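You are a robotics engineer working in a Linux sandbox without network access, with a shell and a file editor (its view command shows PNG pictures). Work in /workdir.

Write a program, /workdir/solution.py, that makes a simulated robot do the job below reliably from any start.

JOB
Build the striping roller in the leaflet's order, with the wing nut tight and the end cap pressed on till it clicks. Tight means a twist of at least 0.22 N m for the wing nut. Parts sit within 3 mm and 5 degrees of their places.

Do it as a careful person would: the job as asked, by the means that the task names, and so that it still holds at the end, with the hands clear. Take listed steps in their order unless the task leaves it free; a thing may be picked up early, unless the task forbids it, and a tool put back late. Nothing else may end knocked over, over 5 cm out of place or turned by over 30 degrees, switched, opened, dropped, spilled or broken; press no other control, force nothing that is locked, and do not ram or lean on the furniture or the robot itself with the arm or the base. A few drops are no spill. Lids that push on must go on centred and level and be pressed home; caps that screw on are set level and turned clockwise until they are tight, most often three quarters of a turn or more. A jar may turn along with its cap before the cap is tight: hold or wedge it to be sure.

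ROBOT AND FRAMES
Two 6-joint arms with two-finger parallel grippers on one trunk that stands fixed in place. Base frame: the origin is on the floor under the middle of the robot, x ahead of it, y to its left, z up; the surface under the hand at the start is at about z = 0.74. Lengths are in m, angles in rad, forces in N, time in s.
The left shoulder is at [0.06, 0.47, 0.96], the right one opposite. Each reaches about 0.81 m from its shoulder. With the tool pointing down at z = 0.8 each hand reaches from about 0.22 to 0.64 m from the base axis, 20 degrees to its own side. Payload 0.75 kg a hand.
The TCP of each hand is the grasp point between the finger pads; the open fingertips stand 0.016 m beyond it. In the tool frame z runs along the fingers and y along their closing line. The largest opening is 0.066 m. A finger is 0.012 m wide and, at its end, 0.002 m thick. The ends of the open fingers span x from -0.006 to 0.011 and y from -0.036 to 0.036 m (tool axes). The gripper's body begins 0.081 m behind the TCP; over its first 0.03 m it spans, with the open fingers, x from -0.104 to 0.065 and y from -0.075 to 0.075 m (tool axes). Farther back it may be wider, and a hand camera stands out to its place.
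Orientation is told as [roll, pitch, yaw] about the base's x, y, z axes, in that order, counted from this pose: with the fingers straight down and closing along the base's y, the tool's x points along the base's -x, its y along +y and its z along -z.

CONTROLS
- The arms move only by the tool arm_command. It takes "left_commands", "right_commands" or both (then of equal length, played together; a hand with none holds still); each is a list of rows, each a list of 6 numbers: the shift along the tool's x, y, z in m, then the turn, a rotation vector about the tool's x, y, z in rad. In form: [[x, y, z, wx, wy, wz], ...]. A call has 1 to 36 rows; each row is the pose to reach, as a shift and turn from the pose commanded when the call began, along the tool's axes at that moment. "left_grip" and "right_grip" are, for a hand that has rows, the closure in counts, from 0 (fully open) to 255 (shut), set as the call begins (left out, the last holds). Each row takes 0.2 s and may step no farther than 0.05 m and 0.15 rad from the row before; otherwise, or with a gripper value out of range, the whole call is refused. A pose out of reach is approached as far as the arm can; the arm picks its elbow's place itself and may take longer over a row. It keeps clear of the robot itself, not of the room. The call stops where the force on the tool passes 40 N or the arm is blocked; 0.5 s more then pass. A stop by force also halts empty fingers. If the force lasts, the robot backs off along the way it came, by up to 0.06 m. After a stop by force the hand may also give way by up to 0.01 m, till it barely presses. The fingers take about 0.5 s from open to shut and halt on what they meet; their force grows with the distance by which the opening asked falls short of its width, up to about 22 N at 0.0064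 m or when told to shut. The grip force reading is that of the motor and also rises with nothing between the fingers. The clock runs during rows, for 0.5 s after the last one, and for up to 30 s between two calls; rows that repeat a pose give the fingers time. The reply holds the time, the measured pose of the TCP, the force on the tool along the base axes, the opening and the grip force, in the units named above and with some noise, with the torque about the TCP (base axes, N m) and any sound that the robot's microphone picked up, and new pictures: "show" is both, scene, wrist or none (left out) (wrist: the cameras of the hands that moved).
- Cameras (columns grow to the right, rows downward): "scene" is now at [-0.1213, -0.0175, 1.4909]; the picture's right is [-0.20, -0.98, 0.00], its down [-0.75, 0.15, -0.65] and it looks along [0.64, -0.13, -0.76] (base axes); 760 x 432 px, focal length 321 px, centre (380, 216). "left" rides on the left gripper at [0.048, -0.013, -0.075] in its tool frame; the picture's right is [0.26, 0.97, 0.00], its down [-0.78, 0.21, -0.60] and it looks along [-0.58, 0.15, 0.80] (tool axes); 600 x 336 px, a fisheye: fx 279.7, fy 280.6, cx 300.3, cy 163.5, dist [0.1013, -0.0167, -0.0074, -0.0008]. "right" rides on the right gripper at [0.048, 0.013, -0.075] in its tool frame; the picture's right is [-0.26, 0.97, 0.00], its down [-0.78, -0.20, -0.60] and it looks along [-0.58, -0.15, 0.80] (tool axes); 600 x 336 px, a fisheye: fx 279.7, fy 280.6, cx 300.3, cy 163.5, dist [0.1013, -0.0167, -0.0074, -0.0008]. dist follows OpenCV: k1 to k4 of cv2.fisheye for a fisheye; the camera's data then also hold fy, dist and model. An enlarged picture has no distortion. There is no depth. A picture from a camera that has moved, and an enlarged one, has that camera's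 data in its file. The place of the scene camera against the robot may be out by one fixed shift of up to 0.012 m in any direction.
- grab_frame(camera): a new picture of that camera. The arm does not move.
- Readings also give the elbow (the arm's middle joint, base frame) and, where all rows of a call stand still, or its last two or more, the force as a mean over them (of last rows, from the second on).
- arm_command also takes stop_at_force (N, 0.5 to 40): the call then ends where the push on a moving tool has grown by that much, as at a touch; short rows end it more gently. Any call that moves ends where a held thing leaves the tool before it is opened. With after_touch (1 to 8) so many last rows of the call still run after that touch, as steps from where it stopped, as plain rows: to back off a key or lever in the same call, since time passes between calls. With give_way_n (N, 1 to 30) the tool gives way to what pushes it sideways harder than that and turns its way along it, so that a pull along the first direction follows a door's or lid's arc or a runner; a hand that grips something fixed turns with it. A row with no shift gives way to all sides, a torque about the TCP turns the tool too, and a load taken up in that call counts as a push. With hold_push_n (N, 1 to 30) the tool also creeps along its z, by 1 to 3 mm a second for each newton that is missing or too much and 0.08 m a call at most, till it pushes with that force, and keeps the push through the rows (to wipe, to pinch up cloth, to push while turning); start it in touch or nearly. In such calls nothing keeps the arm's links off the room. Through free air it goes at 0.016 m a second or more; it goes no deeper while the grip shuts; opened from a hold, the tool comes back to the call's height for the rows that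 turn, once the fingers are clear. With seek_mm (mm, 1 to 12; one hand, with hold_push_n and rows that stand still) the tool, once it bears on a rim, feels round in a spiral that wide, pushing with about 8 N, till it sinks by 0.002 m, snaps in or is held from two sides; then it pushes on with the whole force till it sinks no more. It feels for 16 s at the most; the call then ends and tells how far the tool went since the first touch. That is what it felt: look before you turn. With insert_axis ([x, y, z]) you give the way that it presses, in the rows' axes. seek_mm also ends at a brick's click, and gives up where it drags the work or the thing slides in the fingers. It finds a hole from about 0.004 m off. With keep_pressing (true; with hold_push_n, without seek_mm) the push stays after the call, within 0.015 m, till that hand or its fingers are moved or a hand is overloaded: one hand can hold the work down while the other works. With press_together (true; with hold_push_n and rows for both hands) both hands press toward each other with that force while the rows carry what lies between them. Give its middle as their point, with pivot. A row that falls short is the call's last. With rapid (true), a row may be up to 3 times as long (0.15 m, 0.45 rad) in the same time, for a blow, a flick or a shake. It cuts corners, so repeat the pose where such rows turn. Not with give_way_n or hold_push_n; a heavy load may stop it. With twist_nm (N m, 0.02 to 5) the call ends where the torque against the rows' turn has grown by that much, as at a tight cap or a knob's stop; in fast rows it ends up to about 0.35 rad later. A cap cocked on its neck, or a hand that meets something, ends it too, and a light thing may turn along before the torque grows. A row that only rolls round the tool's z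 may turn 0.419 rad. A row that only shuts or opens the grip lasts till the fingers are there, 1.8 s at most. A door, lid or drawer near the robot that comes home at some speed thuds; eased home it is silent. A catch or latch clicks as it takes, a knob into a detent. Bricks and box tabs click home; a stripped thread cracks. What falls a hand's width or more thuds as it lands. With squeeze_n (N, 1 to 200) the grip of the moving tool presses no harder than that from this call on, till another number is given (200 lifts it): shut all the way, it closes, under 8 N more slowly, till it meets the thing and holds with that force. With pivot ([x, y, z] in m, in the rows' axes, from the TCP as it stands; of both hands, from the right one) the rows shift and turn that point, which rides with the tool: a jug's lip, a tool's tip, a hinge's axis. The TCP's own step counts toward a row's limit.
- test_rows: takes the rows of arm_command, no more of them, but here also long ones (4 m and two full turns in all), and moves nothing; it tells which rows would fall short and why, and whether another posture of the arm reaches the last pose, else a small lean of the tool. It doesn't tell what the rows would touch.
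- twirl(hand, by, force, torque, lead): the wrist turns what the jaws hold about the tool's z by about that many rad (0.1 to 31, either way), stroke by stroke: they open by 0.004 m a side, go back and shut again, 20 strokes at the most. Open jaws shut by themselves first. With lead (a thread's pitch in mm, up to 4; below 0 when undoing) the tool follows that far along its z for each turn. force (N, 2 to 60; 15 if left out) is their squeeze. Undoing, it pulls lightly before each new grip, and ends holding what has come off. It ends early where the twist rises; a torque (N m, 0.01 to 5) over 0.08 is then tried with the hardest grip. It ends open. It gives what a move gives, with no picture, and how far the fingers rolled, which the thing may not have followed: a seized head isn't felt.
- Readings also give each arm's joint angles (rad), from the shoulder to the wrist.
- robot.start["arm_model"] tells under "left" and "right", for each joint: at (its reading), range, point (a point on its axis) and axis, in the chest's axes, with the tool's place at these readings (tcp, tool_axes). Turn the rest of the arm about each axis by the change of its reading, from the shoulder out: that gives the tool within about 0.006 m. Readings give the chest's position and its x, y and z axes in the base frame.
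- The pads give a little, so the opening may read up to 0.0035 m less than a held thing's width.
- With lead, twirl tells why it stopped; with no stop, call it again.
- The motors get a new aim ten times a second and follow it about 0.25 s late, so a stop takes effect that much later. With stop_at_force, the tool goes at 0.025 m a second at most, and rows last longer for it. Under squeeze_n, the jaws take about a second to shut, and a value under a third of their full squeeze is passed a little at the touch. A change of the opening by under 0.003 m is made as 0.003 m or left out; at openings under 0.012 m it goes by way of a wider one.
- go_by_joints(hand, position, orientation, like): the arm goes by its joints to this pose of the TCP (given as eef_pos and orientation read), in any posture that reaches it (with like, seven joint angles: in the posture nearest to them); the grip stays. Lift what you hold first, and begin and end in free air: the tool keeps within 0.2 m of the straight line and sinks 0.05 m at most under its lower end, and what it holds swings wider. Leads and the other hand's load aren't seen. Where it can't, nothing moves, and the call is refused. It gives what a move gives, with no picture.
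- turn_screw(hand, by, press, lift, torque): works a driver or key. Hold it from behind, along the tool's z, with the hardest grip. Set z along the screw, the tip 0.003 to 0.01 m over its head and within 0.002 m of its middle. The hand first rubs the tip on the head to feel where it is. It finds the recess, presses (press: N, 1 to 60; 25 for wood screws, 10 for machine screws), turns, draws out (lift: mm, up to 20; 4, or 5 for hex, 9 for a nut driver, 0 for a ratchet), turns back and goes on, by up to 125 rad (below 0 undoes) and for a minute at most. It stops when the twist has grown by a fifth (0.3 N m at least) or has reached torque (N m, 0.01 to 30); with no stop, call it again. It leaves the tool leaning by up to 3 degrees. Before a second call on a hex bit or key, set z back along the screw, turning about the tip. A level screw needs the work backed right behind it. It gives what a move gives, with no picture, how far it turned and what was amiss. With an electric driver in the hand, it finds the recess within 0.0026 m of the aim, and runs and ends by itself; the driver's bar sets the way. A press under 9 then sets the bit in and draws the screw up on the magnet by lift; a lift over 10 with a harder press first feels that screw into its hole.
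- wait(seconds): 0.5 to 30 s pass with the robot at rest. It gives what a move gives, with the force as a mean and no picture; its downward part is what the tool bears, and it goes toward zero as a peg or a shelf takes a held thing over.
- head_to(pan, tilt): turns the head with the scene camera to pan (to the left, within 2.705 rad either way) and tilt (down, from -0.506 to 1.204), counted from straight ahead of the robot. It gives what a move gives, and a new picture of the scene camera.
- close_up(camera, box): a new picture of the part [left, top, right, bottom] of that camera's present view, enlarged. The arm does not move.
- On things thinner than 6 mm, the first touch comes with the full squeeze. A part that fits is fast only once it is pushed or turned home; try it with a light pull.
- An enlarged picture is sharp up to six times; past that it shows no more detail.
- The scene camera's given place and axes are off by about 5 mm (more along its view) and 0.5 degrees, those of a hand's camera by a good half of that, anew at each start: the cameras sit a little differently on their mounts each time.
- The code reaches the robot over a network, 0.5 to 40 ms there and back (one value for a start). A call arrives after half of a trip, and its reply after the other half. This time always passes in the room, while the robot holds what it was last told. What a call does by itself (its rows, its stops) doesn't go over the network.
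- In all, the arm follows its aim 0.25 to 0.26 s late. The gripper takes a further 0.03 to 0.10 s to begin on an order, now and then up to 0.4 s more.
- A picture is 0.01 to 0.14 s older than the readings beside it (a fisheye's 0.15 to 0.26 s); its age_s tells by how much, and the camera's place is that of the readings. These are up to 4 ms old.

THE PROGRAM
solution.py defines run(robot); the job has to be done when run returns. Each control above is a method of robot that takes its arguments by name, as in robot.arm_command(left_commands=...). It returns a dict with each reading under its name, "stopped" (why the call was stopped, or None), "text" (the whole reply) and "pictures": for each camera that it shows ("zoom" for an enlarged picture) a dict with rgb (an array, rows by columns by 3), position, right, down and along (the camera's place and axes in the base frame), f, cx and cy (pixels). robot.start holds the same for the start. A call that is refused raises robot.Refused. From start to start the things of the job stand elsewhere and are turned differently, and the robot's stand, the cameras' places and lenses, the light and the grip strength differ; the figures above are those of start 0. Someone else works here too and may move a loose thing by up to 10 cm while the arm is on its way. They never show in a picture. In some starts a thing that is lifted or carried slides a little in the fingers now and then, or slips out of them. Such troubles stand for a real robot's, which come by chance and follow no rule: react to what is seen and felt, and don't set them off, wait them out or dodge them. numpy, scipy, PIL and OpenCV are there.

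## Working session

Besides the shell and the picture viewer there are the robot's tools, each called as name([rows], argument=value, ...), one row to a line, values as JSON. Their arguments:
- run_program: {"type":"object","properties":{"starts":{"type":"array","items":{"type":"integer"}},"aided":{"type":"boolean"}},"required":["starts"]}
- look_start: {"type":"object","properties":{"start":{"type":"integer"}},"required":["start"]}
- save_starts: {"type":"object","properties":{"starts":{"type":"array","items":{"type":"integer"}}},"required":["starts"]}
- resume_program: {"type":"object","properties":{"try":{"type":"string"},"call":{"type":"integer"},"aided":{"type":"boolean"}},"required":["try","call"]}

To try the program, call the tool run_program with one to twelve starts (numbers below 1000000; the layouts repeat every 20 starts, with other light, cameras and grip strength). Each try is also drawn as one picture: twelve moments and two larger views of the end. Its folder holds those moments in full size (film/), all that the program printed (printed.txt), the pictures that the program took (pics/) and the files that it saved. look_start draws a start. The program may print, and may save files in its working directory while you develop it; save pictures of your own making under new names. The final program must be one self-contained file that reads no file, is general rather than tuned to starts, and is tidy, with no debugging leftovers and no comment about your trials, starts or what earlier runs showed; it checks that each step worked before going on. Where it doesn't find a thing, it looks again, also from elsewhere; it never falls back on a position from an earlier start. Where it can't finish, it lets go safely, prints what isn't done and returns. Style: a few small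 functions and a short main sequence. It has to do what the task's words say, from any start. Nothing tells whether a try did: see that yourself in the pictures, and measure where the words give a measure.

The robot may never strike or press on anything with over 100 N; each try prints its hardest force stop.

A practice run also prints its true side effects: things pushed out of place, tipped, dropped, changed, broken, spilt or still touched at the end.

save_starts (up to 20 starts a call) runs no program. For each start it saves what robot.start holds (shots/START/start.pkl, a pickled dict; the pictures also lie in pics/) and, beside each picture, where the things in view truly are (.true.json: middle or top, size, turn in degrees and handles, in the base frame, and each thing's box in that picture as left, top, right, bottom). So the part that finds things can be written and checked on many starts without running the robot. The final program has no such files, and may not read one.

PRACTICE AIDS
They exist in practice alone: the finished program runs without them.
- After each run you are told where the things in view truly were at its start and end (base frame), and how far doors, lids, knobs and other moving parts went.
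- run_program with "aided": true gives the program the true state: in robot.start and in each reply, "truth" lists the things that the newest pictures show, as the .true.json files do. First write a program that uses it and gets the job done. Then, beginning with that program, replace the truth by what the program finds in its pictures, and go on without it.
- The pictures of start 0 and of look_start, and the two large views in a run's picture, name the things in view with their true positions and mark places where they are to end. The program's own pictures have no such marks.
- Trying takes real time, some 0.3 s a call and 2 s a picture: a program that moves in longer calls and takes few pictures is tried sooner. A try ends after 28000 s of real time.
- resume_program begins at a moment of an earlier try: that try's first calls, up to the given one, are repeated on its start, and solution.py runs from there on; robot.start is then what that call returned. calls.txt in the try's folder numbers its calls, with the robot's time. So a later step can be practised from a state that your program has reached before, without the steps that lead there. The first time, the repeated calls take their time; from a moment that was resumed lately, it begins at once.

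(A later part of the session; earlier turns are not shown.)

View /workdir/v/a.png

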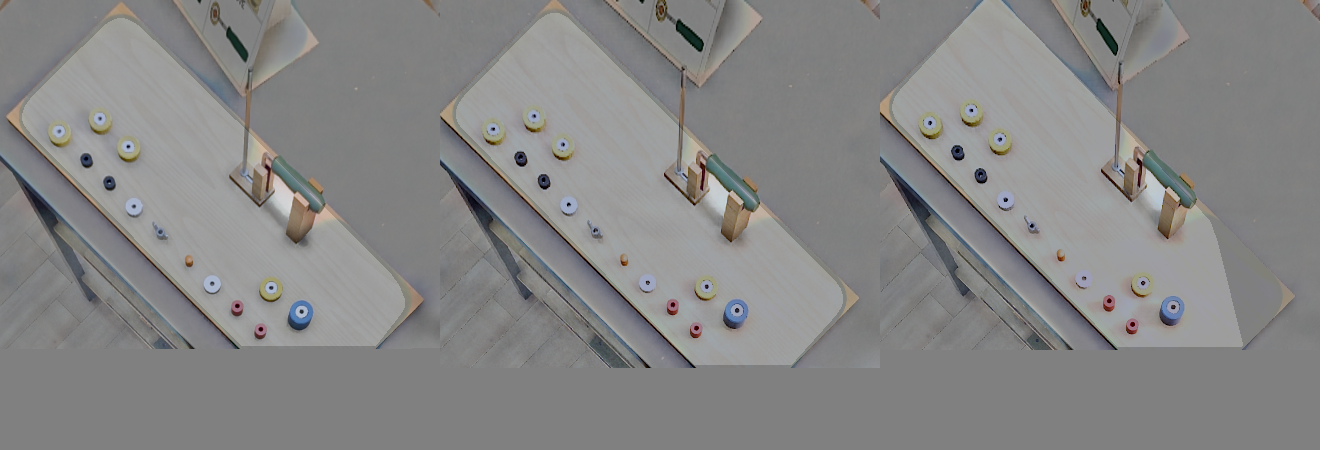

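```bash
cd /workdir; ls; ls src dev; wc -l src/* dev/*.py; cat src/a_shapes.py
```

```text
dev
pics
runs
shots
solution.py
src
start0
v
dev:
arm2.py
arm3.py
b.sh
base.py
e1.py
e10.py
e11.py
e12.py
e13.py
e14.py
e15.py
e2.py
e3.py
e4.py
e5.py
e6.py
e7.py
e8.py
e9.py
fits.py
hand.py
jq.py
kin.py
lib.py
mkres.py
mont.py
nut.py
plot.py
res.py
t1.py
t2.py
vis.py

src:
a_shapes.py
b_view.py
c_scene.py
  142 src/a_shapes.py
  151 src/b_view.py
   98 src/c_scene.py
   69 dev/arm2.py
   87 dev/arm3.py
   52 dev/base.py
   23 dev/e1.py
   16 dev/e10.py
    6 dev/e11.py
    5 dev/e12.py
    9 dev/e13.py
    6 dev/e14.py
   15 dev/e15.py
   15 dev/e2.py
   13 dev/e3.py
   14 dev/e4.py
   27 dev/e5.py
   19 dev/e6.py
    4 dev/e7.py
   15 dev/e8.py
    5 dev/e9.py
   12 dev/fits.py
  181 dev/hand.py
    8 dev/jq.py
   30 dev/kin.py
   18 dev/lib.py
   21 dev/mkres.py
   12 dev/mont.py
   61 dev/nut.py
   15 dev/plot.py
   10 dev/res.py
   44 dev/t1.py
   66 dev/t2.py
  109 dev/vis.py
 1378 total
"""Builds the striping roller: rings and spacers onto the axle, then the wing nut and the end cap.

The arms' readings are off by many millimetres, so the scene camera only tells roughly where things
lie. Every fine move goes by the hand cameras, which fit the outlines of parts, axle and fingers.
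The right hand mounts all parts. The left hand passes on what lies too far away and watches the axle
from the side. Lengths are in metres and angles in degrees, unless a comment says otherwise.
"""
from collections import namedtuple

import cv2
import numpy as np
from scipy.ndimage import gaussian_filter1d
from scipy.spatial.transform import Rotation

LEAFLET = ["end disc", "narrow ring", "short spacer", "narrow ring", "long spacer", "wide ring",
           "long spacer", "narrow ring", "short spacer", "narrow ring", "end disc", "wing nut", "end cap"]

BOARD_Z = 0.752  # top of the parts board
AXLE_HEIGHT = 0.175  # the axle's tip over the board
AXLE_LENGTH = 0.163  # from its collar to its tip
HANDLE_HEIGHT = 0.075  # the handle's middle over the board
HANDLE_TO_AXLE = 0.128
PITCH = 0.00125
TILT = 45  # the hands lean this far from upright, or they would not reach the axle
CARRY_Z = BOARD_Z + AXLE_HEIGHT + 0.045
UP = np.array([0.0, 0.0, 1.0])


class Hitch(Exception):
    """A step went wrong and may be tried again."""


def unit(v):
    return v / np.linalg.norm(v, axis=-1, keepdims=True)


def turn(vector):
    return Rotation.from_rotvec(vector).as_matrix()


def rotvec(matrix):
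    return Rotation.from_matrix(matrix).as_rotvec()


def wrap(angle):
    """The angle of a line, between -90 and 90 degrees."""
    return (angle + 90) % 180 - 90


def heading(v):
    return np.degrees(np.arctan2(v[1], v[0]))


# ---------------------------------------------------------------------------------------- shapes
# A shape gives points and tangents of the edges that an eye sees. Shapes are drawn up in mm.

def segments(lines, count):
    lines = np.array(lines, float) / 1000
    share = (np.arange(count)[:, None] + 0.5) / count
    points = np.vstack([a + (b - a) * share for a, b in lines])
    return points, np.repeat(unit(lines[:, 1] - lines[:, 0]), count, axis=0)


class Wire:
    """Edges that do not depend on the point of view."""

    def __init__(self, points, tangents):
        self.points, self.tangents = points, tangents

    def edges(self, eye):
        return self.points, self.tangents


class Turned:
    """A round part: its side from z to z, and its front arcs and whole circles as (radius, z)."""

    def __init__(self, radius, side, arcs=(), circles=()):
        self.radius, self.side, self.arcs, self.circles = radius, side, arcs, circles

    def edges(self, eye):
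        facing = np.arctan2(eye[1], eye[0])
        half = np.arccos(min(0.99, self.radius / 1000 / np.hypot(*eye[:2])))
        sides = [[(self.radius * np.cos(a), self.radius * np.sin(a), z) for z in self.side]
                 for a in (facing - half, facing + half)]
        pieces = [segments(sides, int(8 + 0.6 * np.ptp(self.side)))]
        for span, curves in ((half, self.arcs), (np.pi, self.circles)):
            for r, z in curves:
                count = int(8 + 2.2 * span * r ** 0.75)
                a = facing + span * ((2 * np.arange(count) + 1) / count - 1)
                pieces.append((np.c_[r * np.cos(a), r * np.sin(a), np.full(count, z)] / 1000,
                               np.c_[-np.sin(a), np.cos(a), 0 * a]))
        return [np.vstack(column) for column in zip(*pieces)]


class WingNut(Turned):
    """A hub with two wings along x; hub, wings and axle hide each other."""
    WING = [(9, 2), (13.4, 3.1), (20.6, 11), (19.7, 17), (13, 17), (7.9, 10.2)]

    def edges(self, eye):
        lines = [[(end * r, face, z) for r, z in pair]
                 for end in (-1, 1) for face in (-2.1, 2.1) for pair in zip(self.WING, self.WING[1:])]
        points, tangents = (np.vstack(pair) for pair in zip(super().edges(eye), segments(lines, 4)))
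        rays = 1000 * points + unit(eye - points) * np.arange(0.8, 30)[:, None, None]
        x, y, z = np.abs(rays[..., 0]), np.abs(rays[..., 1]), rays[..., 2]
        hub = (np.hypot(x, y) < 8.6) & (z > 0.3) & (z < 9.9)
        axle = (np.hypot(x, y) < 4) & (z < 20)
        wings = (y < 1.9) & (x < 20) & (z > np.maximum(2.4, 1.1 * x - 11.2)) & (z < np.minimum(16.6, 1.33 * x - 0.8))
        seen = ~(hub | axle | wings).any(axis=0)
        return points[seen], tangents[seen]


def ring(radius, height, chamfer, hub=()):
    return Turned(radius, (chamfer, height - chamfer),
                  arcs=[(radius, height - chamfer), (radius, chamfer), (radius - chamfer, 0)],
                  circles=[(radius - chamfer, height), (4.4, height - 0.6), *((r, height) for r in hub)])


def rod(length, with_tip=True):
    """The top of the axle, with its origin at the tip."""
    tip = ([(4, -1.7), (4, -26)][:1 + (length > 0.026)], [(3, 0)]) if with_tip else ()
    return Turned(4, (-1000 * min(length, 0.06), -1.7), *tip)


# The ends of the open fingers in tool axes, from the middle between their lower corners.
FINGERS = Wire(*segments([[(x, side * (33 + y), z) for x, y, z in line] for side in (-1, 1) for line in (
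    [(0, 1.5, 0), (1, 8.5, -11)], [(0, 0, 0), (-9.7, 0, -0.2)], [(-9.7, 0, -0.2), (-15, 1.3, -13.8)])], 12))

# Colours are logarithms of red, green and blue against those of the board.
WHITE, HOLE, GREEN = (0.03, 0.13, 0.38), (-0.6, -0.5, -0.3), (-1.07, -0.61, -0.53)
Part = namedtuple("Part", "radius height colour shape")
PARTS = {
    "end disc": Part(0.017, 0.008, WHITE, ring(17, 8, 0.7)),
    "narrow ring": Part(0.023, 0.011, (0.02, -0.02, -0.35), ring(23, 11, 1.5, hub=[11.4])),
    "wide ring": Part(0.023, 0.026, (-0.65, -0.27, 0.19), ring(23, 26, 1.5, hub=[11.4])),
    "short spacer": Part(0.012, 0.009, (-1.03, -0.94, -0.74), ring(12, 9, 0.7)),
    "long spacer": Part(0.012, 0.016, (-0.14, -0.61, -0.48), ring(12, 16, 0.7)),
    "wing nut": Part(0.009, 0.0102, (-0.44, -0.39, -0.21),
                     WingNut(9, (0.8, 9.5), [(9, 9.5), (9, 0.8)], [(8.3, 10.2), (5, 10.2)])),
    "end cap": Part(0.008, 0.0136, (0.01, -0.24, -0.47), Turned(8, (0.5, 13.6), [(8, 13.6), (8, 8.7), (8, 0.4)])),
}
```

```bash
cd /workdir; cat src/b_view.py; cat src/c_scene.py; cat /tmp/s3.py
```

```text
# -------------------------------------------------------------------------------------- pictures

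Fit = namedtuple("Fit", "score at axes")  # score: about the share of the edges that were found
FREE, STIFF = 0.002, 0.04  # how firmly a fit keeps to the turn that it began with


class View:
    """An enlarged picture, in which shapes are fitted to edges."""

    def __init__(self, picture):
        self.eye = np.array(picture["position"])
        self.axes = np.array([picture["right"], picture["down"], picture["along"]])
        self.focal, self.centre = picture["f"], np.array([picture["cx"], picture["cy"]])
        self.sharp = np.log(picture["rgb"].astype(np.float32) + 30)
        self.smooth = cv2.GaussianBlur(self.sharp, (0, 0), 1.2)

    def pixel(self, points):
        d = (points - self.eye) @ self.axes.T
        return self.centre + self.focal * d[..., :2] / d[..., 2:]

    def shows(self, pixels):
        return ((pixels > 3) & (pixels < np.array(self.sharp.shape[1::-1]) - 4)).all(axis=-1)

    @staticmethod
    def sample(image, pixels):
        return cv2.remap(image, pixels.astype(np.float32), None, cv2.INTER_LINEAR, borderMode=cv2.BORDER_REPLICATE)

    def outline(self, shape, at, axes):
        """The shape's edge points as offsets from its origin and as pixels, and their normals."""
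        points, tangents = shape.edges((self.eye - at) @ axes)
        offsets = points @ axes.T
        pixels = self.pixel(at + offsets)
        along = unit(self.pixel(at + offsets + 1e-4 * tangents @ axes.T) - pixels)
        return offsets, pixels, np.c_[-along[:, 1], along[:, 0]]

    def uncovered(self, shape, at, axes, covered):
        """The shape without the edge points that covered(points, eye) names."""
        points, tangents = shape.edges((self.eye - at) @ axes)
        seen = ~covered(at + points @ axes.T, self.eye)
        return Wire(points[seen], tangents[seen])

    def lattice(self, at, across, deep, layers=5):
        """Places around at: a millimetre apart across the line of sight, in a few layers along it."""
        sight = at - self.eye
        side = unit(np.cross(sight, UP))
        steps = np.arange(-across, across + 1e-9, 0.001)
        a, b, d = (g.reshape(-1, 1) for g in np.meshgrid(steps, steps, np.linspace(-deep, deep, layers)))
        return self.eye + (sight + a * side + b * np.cross(unit(sight), side)) * (1 + d / np.linalg.norm(sight))

    def edge_maps(self, scale):
        """How near each pixel is to an edge, for each of twelve directions."""
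        small = cv2.resize(self.smooth, None, fx=scale, fy=scale, interpolation=cv2.INTER_AREA)
        gx, gy = cv2.Sobel(small, -1, 1, 0) / 8, cv2.Sobel(small, -1, 0, 1) / 8
        power = np.array([((gx * np.cos(a) + gy * np.sin(a)) ** 2).sum(axis=2) for a in np.arange(12) * np.pi / 12])
        top = power.max(axis=0)
        edges = ((power > 0.88 * top) * top / (top + 0.035 ** 2)).astype(np.float32)
        maps = np.array([cv2.GaussianBlur(cv2.dilate(e, np.ones((3, 3))), (0, 0), 1.2) for e in edges])
        maps[:, [0, -1]] = maps[:, :, [0, -1]] = 0
        return maps

    def search(self, shape, places, turns, keep=6):
        """The best few of all these places and turns."""
        middle = places.mean(axis=0)
        scale = min(1, 2500 * np.linalg.norm(middle - self.eye) / self.focal)
        maps = self.edge_maps(scale)
        seen = ((places - self.eye) @ self.axes.T).astype(np.float32)[:, None]
        centre = ((self.centre + 0.5) * scale).astype(np.float32)
        scores = []
        for axes in turns:
            offsets, _, normals = (column[::2] for column in self.outline(shape, middle, axes))
            direction = np.round(np.arctan2(normals[:, 1], normals[:, 0]) * 12 / np.pi).astype(int) % 12
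            offsets = (offsets @ self.axes.T).astype(np.float32)
            zoom = np.float32(self.focal * scale) / (seen[..., 2] + offsets[:, 2])
            u, v = (np.clip((seen[..., i] + offsets[:, i]) * zoom + centre[i], 0, maps.shape[2 - i] - 1).astype(np.int32)
                    for i in (0, 1))
            scores.append(maps[direction, v, u].mean(axis=1))
        best, which, fits = np.max(scores, axis=0), np.argmax(scores, axis=0), []
        for _ in range(keep):
            i = best.argmax()
            fits.append(Fit(best[i], places[i], turns[which[i]]))
            best[np.linalg.norm(places - places[i], axis=1) < 0.0032] = -1
        return fits

    def nearest_edges(self, pixels, normals, reach):
        """How far along each normal the likeliest edge lies, and its weight."""
        steps = np.arange(-int(2.5 * reach) - 2, int(2.5 * reach) + 3)
        profile = self.sample(self.smooth, pixels[:, None] + normals[:, None] * steps[:, None])
        slope = np.linalg.norm(profile[:, 2:] - profile[:, :-2], axis=2) / 2
        before, here, after = slope[:, :-2], slope[:, 1:-1], slope[:, 2:]
        peak = (here > before) & (here >= after)
        offset = steps[2:-2] + peak * 0.5 * (before - after) / np.minimum(before + after - 2 * here, -1e-9)
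        weight = peak * here ** 2 / (here ** 2 + 0.02 ** 2) * np.exp(-0.5 * (offset / reach) ** 2)
        return offset[np.arange(len(offset)), weight.argmax(axis=1)], weight.max(axis=1)

    def refine(self, shape, first, stiffness):
        """Pulls the shape onto the edges near it."""
        _, at, axes = first
        for reach in np.geomspace(0.001, 0.00012, 12):
            offsets, pixels, normals = self.outline(shape, at, axes)
            scale = self.focal / np.linalg.norm(at - self.eye)
            error, weight = self.nearest_edges(pixels, normals, max(reach * scale, 1))
            inside = self.shows(pixels)
            weight = weight * inside
            moves = [*np.eye(3), *(np.cross(axis, offsets) for axis in np.eye(3))]
            slopes = np.array([((self.pixel(at + offsets + 1e-5 * m) - pixels) * normals).sum(axis=1) * 1e5
                               for m in moves])
            prior = (np.r_[[0.01] * 3, np.ones(3) * stiffness] * scale) ** 2
            back = np.r_[first.at - at, rotvec(first.axes @ axes.T)]
            step = np.linalg.solve(slopes * weight @ slopes.T + np.diag(prior), slopes @ (weight * error) + prior * back)
            at, axes = at + step[:3], turn(step[3:]) @ axes
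        return Fit(weight.sum() / max(inside.sum(), 0.6 * len(weight)), at, axes)

    def best(self, shape, places, turns, stiffness=FREE):
        return max((self.refine(shape, fit, stiffness) for fit in self.search(shape, places, turns)),
                   key=lambda fit: fit.score)

    def locate(self, shape, at, axes, across, deep=None, leans=(0,), spins=(0,), stiffness=FREE):
        """The best fit within across and deep of this pose, leaning (in rad) and spun as listed."""
        ahead = unit((at - self.eye) * [1, 1, 0])
        turns = [turn(a * ahead + b * np.cross(ahead, UP)) @ axes @ turn(np.radians(spin) * UP)
                 for a in leans for b in leans for spin in spins]
        return self.best(shape, self.lattice(at, across, deep or across), turns, stiffness)

    def onto_thread(self, fit):
        """Moves a rod's tip to the distance and height at which the thread's ripple shows."""
        eye = (self.eye - fit.at) @ fit.axes
        around = np.arctan2(eye[1], eye[0]) + np.linspace(-0.7, 0.7, 7)[:, None]
        z = np.arange(-0.07, 0.04, 0.0002)
        front = np.stack(np.broadcast_arrays(0.004 * np.cos(around), 0.004 * np.sin(around), z), axis=-1)
        shade = self.sample(self.sharp, self.pixel(fit.at + front @ fit.axes.T)).mean(axis=(0, 2))
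        scales = np.arange(0.8, 1.25, 0.005)
        waves = (shade - gaussian_filter1d(shade, 4)) * np.exp(2j * np.pi * z * scales[:, None] / PITCH)
        best = np.abs(waves.sum(axis=1)).argmax()
        ripple = np.abs(gaussian_filter1d(waves[best], 6))
        length = int(122 / scales[best])
        window = np.r_[-np.ones(40), np.ones(length), -np.ones(40)]
        match = np.correlate(ripple / (ripple + 0.3 * ripple.max() + 1e-9) - 0.3, window, "valid") / len(window)
        tip = fit.at + (z[match.argmax() + 40 + length] + 0.0017) * fit.axes[:, 2]
        return Fit(match.max(), self.eye + (tip - self.eye) * scales[best], fit.axes)

    def locate_axle(self, at, axes, within, leans, bare):
        """The axle's tip, and whether its thread was seen."""
        shape, ahead = rod(bare), unit((at - self.eye) * [1, 1, 0])
        fits = self.search(shape, self.lattice(at, within, within, 9), [turn(a * ahead) @ axes for a in leans])
        thread = max(map(self.onto_thread, fits), key=lambda fit: fit.score)
        if thread.score < 0.26:
            return max((self.refine(shape, fit, STIFF) for fit in fits), key=lambda fit: fit.score), False
        turns = [turn(a * ahead) @ thread.axes for a in (-0.02, 0, 0.02)]
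        return self.best(shape, self.lattice(thread.at, 0.002, 0.001), turns, STIFF), True


# ------------------------------------------------------------------------------ the scene camera

CELL = 0.002  # size of a pixel in the plan of the table
PLAN = np.dstack(np.meshgrid(np.arange(0.05, 0.95, CELL), np.arange(-0.6, 0.6, CELL), indexing="ij"))
TINT = np.float32([[0.33, 0.33, 0.33], [2.0, -2.0, 0], [0, 1.6, -1.6]]).T  # makes hue count more than shade
HEAD_POSES = [(0.0, 0.8), (0.0, 1.05), (0.35, 0.85), (-0.35, 0.85)]  # pan and tilt in rad
Thing = namedtuple("Thing", "name at")


def plan_of(view):
    """The picture laid onto the board's plane, as colours against the board's, and where the board is."""
    pixels = view.pixel(np.dstack([PLAN, np.full(PLAN.shape[:2], BOARD_Z)]))
    plan, shown = view.sample(view.sharp, pixels), view.shows(pixels)
    ground = cv2.medianBlur(np.uint8(100 * (plan - 3.3)), 51) / np.float32(100) + np.float32(3.305)
    wood = cv2.blur((2 * ground[..., 0] - ground[..., 2]) * shown, (61, 61))
    seed = np.unravel_index(wood.argmax(), wood.shape)
    alike = np.uint8(shown & (np.linalg.norm((ground - ground[seed]) @ TINT, axis=2) < 0.33))
    regions = cv2.connectedComponents(cv2.erode(alike, np.ones((7, 7))))[1]
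    board = cv2.fillConvexPoly(0 * alike, cv2.convexHull(cv2.findNonZero(np.uint8(regions == regions[seed]))), 1)
    return (plan - ground) * shown[..., None] @ TINT, board > 0


def sprite(strokes):
    """A small plan painted with round strokes (from, to, radius, colour), and the area that counts."""
    half = int(max(np.abs([a, b]).max() + radius for a, b, radius, _ in strokes) / CELL) + 4
    grid = np.dstack(np.mgrid[-half:half + 1, -half:half + 1]) * CELL
    image, area = np.zeros((*grid.shape[:2], 3)), np.zeros(grid.shape[:2])
    for a, b, radius, colour in strokes:
        share = np.clip((grid - a) @ (b - a) / ((b - a) @ (b - a) + 1e-12), 0, 1)[..., None]
        depth = radius - np.linalg.norm(grid - a - share * (b - a), axis=2)
        image += np.clip(0.5 + depth / CELL, 0, 1)[..., None] * (colour @ TINT - image)
        area = np.maximum(area, depth > -0.007)
    return cv2.GaussianBlur(np.float32(image), (0, 0), 0.6), np.float32(area)


def best_match(plan, cell, sprites):
    """How well (0 to 1), where near this cell and by which sprite the plan is matched best."""
    found = []
    for index, (image, area) in enumerate(sprites):
        size = len(image) + 20
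        patch = cv2.getRectSubPix(plan, (size, size), (float(cell[1]), float(cell[0])))
        overlap, own = cv2.matchTemplate(patch, image, cv2.TM_CCORR), (image ** 2).sum()
        there = cv2.matchTemplate((patch ** 2).sum(axis=2), area, cv2.TM_CCORR)
        gain = np.clip(overlap / own, 0.7, 1.4)
        _, score, _, (j, i) = cv2.minMaxLoc(2 * gain * overlap / (there + gain ** 2 * own))
        found.append((score, PLAN[tuple(cell)] + CELL * np.array([i - 10, j - 10]), index))
    return max(found, key=lambda match: match[0])


def part_sprites(name, slant):
    """How the part may look in the plan, about its middle; a height h shows as a shift by h * slant."""
    part = PARTS[name]
    top = part.height / 2 * slant
    strokes = [(-top, top, part.radius, np.array(part.colour) - 0.25), (top, top, part.radius, part.colour)]
    if name.endswith("ring"):
        strokes.append((top, top, 0.0114, WHITE))
    if name != "end cap":
        strokes.append((top, top, 0.0042, HOLE))
    if name != "wing nut":
        return [sprite(strokes)]
    wings = [0.017 * np.array([np.cos(a), np.sin(a)]) for a in np.radians(np.arange(0, 180, 20))]
    return [sprite([(top - w, top + w, 0.004, part.colour)] + strokes) for w in wings]


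def find_parts(view):
    """The loose parts that this view shows on the board."""
    plan, board = plan_of(view)
    unusual = cv2.GaussianBlur(np.linalg.norm(plan, axis=2), (0, 0), 5)
    matches, things = [], []
    for cell in np.argwhere(board & (unusual > 0.08) & (unusual == cv2.dilate(unusual, np.ones((7, 7))))):
        slant = (PLAN[tuple(cell)] - view.eye[:2]) / (view.eye[2] - BOARD_Z)
        for name, part in PARTS.items():
            score, at, _ = best_match(plan, cell, part_sprites(name, slant))
            matches.append((score, Thing(name, np.r_[at - part.height / 2 * slant, BOARD_Z])))
    DEBUG.append(matches)
    for score, thing in sorted(matches, key=lambda match: -match[0]):
        if score > 0.6 and all(np.linalg.norm(thing.at - other.at) > PARTS[other.name].radius + 0.012 for other in things):
            things.append(thing)
    return things


def find_frame(view):
    """The axle's tip and the direction from it to the green handle, or None."""
    plan, board = plan_of(view)
    near = cv2.dilate(np.uint8(board), np.ones((41, 41)))
    green = cv2.GaussianBlur(np.exp(-((plan - GREEN @ TINT) ** 2).sum(axis=2) / 0.2), (0, 0), 12) * near
    ways = [np.array([np.cos(a), np.sin(a)]) for a in np.radians(np.arange(0, 180, 5))]
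    score, at, way = best_match(plan, np.unravel_index(green.argmax(), green.shape),
                                [sprite([(-0.05 * w, 0.05 * w, 0.016, GREEN)]) for w in ways])
    at = at - (at - view.eye[:2]) * HANDLE_HEIGHT / (view.eye[2] - BOARD_Z)
    middle = np.r_[at, BOARD_Z + AXLE_HEIGHT]
    around = np.array([(x, y, 0) for x in range(-20, 21) for y in range(-20, 21)]) / 1000
    ends = np.vstack([middle + np.r_[side * HANDLE_TO_AXLE * ways[way], 0] + around for side in (-1, 1)])
    axle = view.search(Turned(4, (-1000 * AXLE_LENGTH, 0)), ends, [np.eye(3)], keep=1)[0]
    DEBUG.append((score, axle.score, middle, ways[way]))
    return (axle.at, unit(middle - axle.at)) if score > 0.5 and axle.score > 0.4 else None


import pickle,time
DEBUG=[]
for f in ('a_shapes','b_view','c_scene'): exec(open(f'/workdir/src/{f}.py').read())
np.set_printoptions(precision=3,suppress=True,linewidth=170)
NM={'narrow foam ring':'narrow ring','wide foam ring':'wide ring'}; I=[]
for k in range(10):
    st,log=pickle.load(open(f'runs/016_start{k}/log.pkl','rb')); r=[x[2] for x in log if x[3]=='scene2'][0]; p=dict(r['pictures']['zoom']); p['rgb']=cv2.imread(f'runs/016_start{k}/scene2.png')[:,:,::-1].copy()
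    V=View(p); DEBUG.clear(); t0=time.time(); T=find_parts(V); t1=time.time(); out={}; false=[]; M=DEBUG[0]
    for t in r['truth']:
        nm=NM.get(t['name'],t['name'])
        if nm in PARTS:
            near=[(s,th) for s,th in M if np.linalg.norm((t['centre']-th.at)[:2])<0.035]
            out.setdefault(nm[:6],[]).append('%.2f/%.2f'%(max([s for s,th in near if th.name==nm]+[0]),max([s for s,th in near if th.name!=nm]+[0])))
    false=sorted([(round(s,2),th.name[:6],np.round(th.at[:2],2).tolist()) for s,th in M if min(np.linalg.norm((t['centre']-th.at)[:2]) for t in r['truth'] if NM.get(t['name'],t['name']) in PARTS)>0.04])[-2:]
    print(k,len(T),len(M)//7,*[a+' '+min(b) for a,b in sorted(out.items())],false); f=find_frame(V); print('   ',f and f[0],DEBUG[-1],'%.1f %.1f'%(t1-t0,time.time()-t1))
    pl,b=plan_of(V); I.append(np.uint8(np.clip(128+100*(pl@np.linalg.inv(TINT))[::-1,::-1,::-1]+30*b[::-1,::-1,None],0,255))[:,80:-80])
cv2.imwrite('v/a.png',np.hstack([I[k] for k in (1,4,7)]))
```

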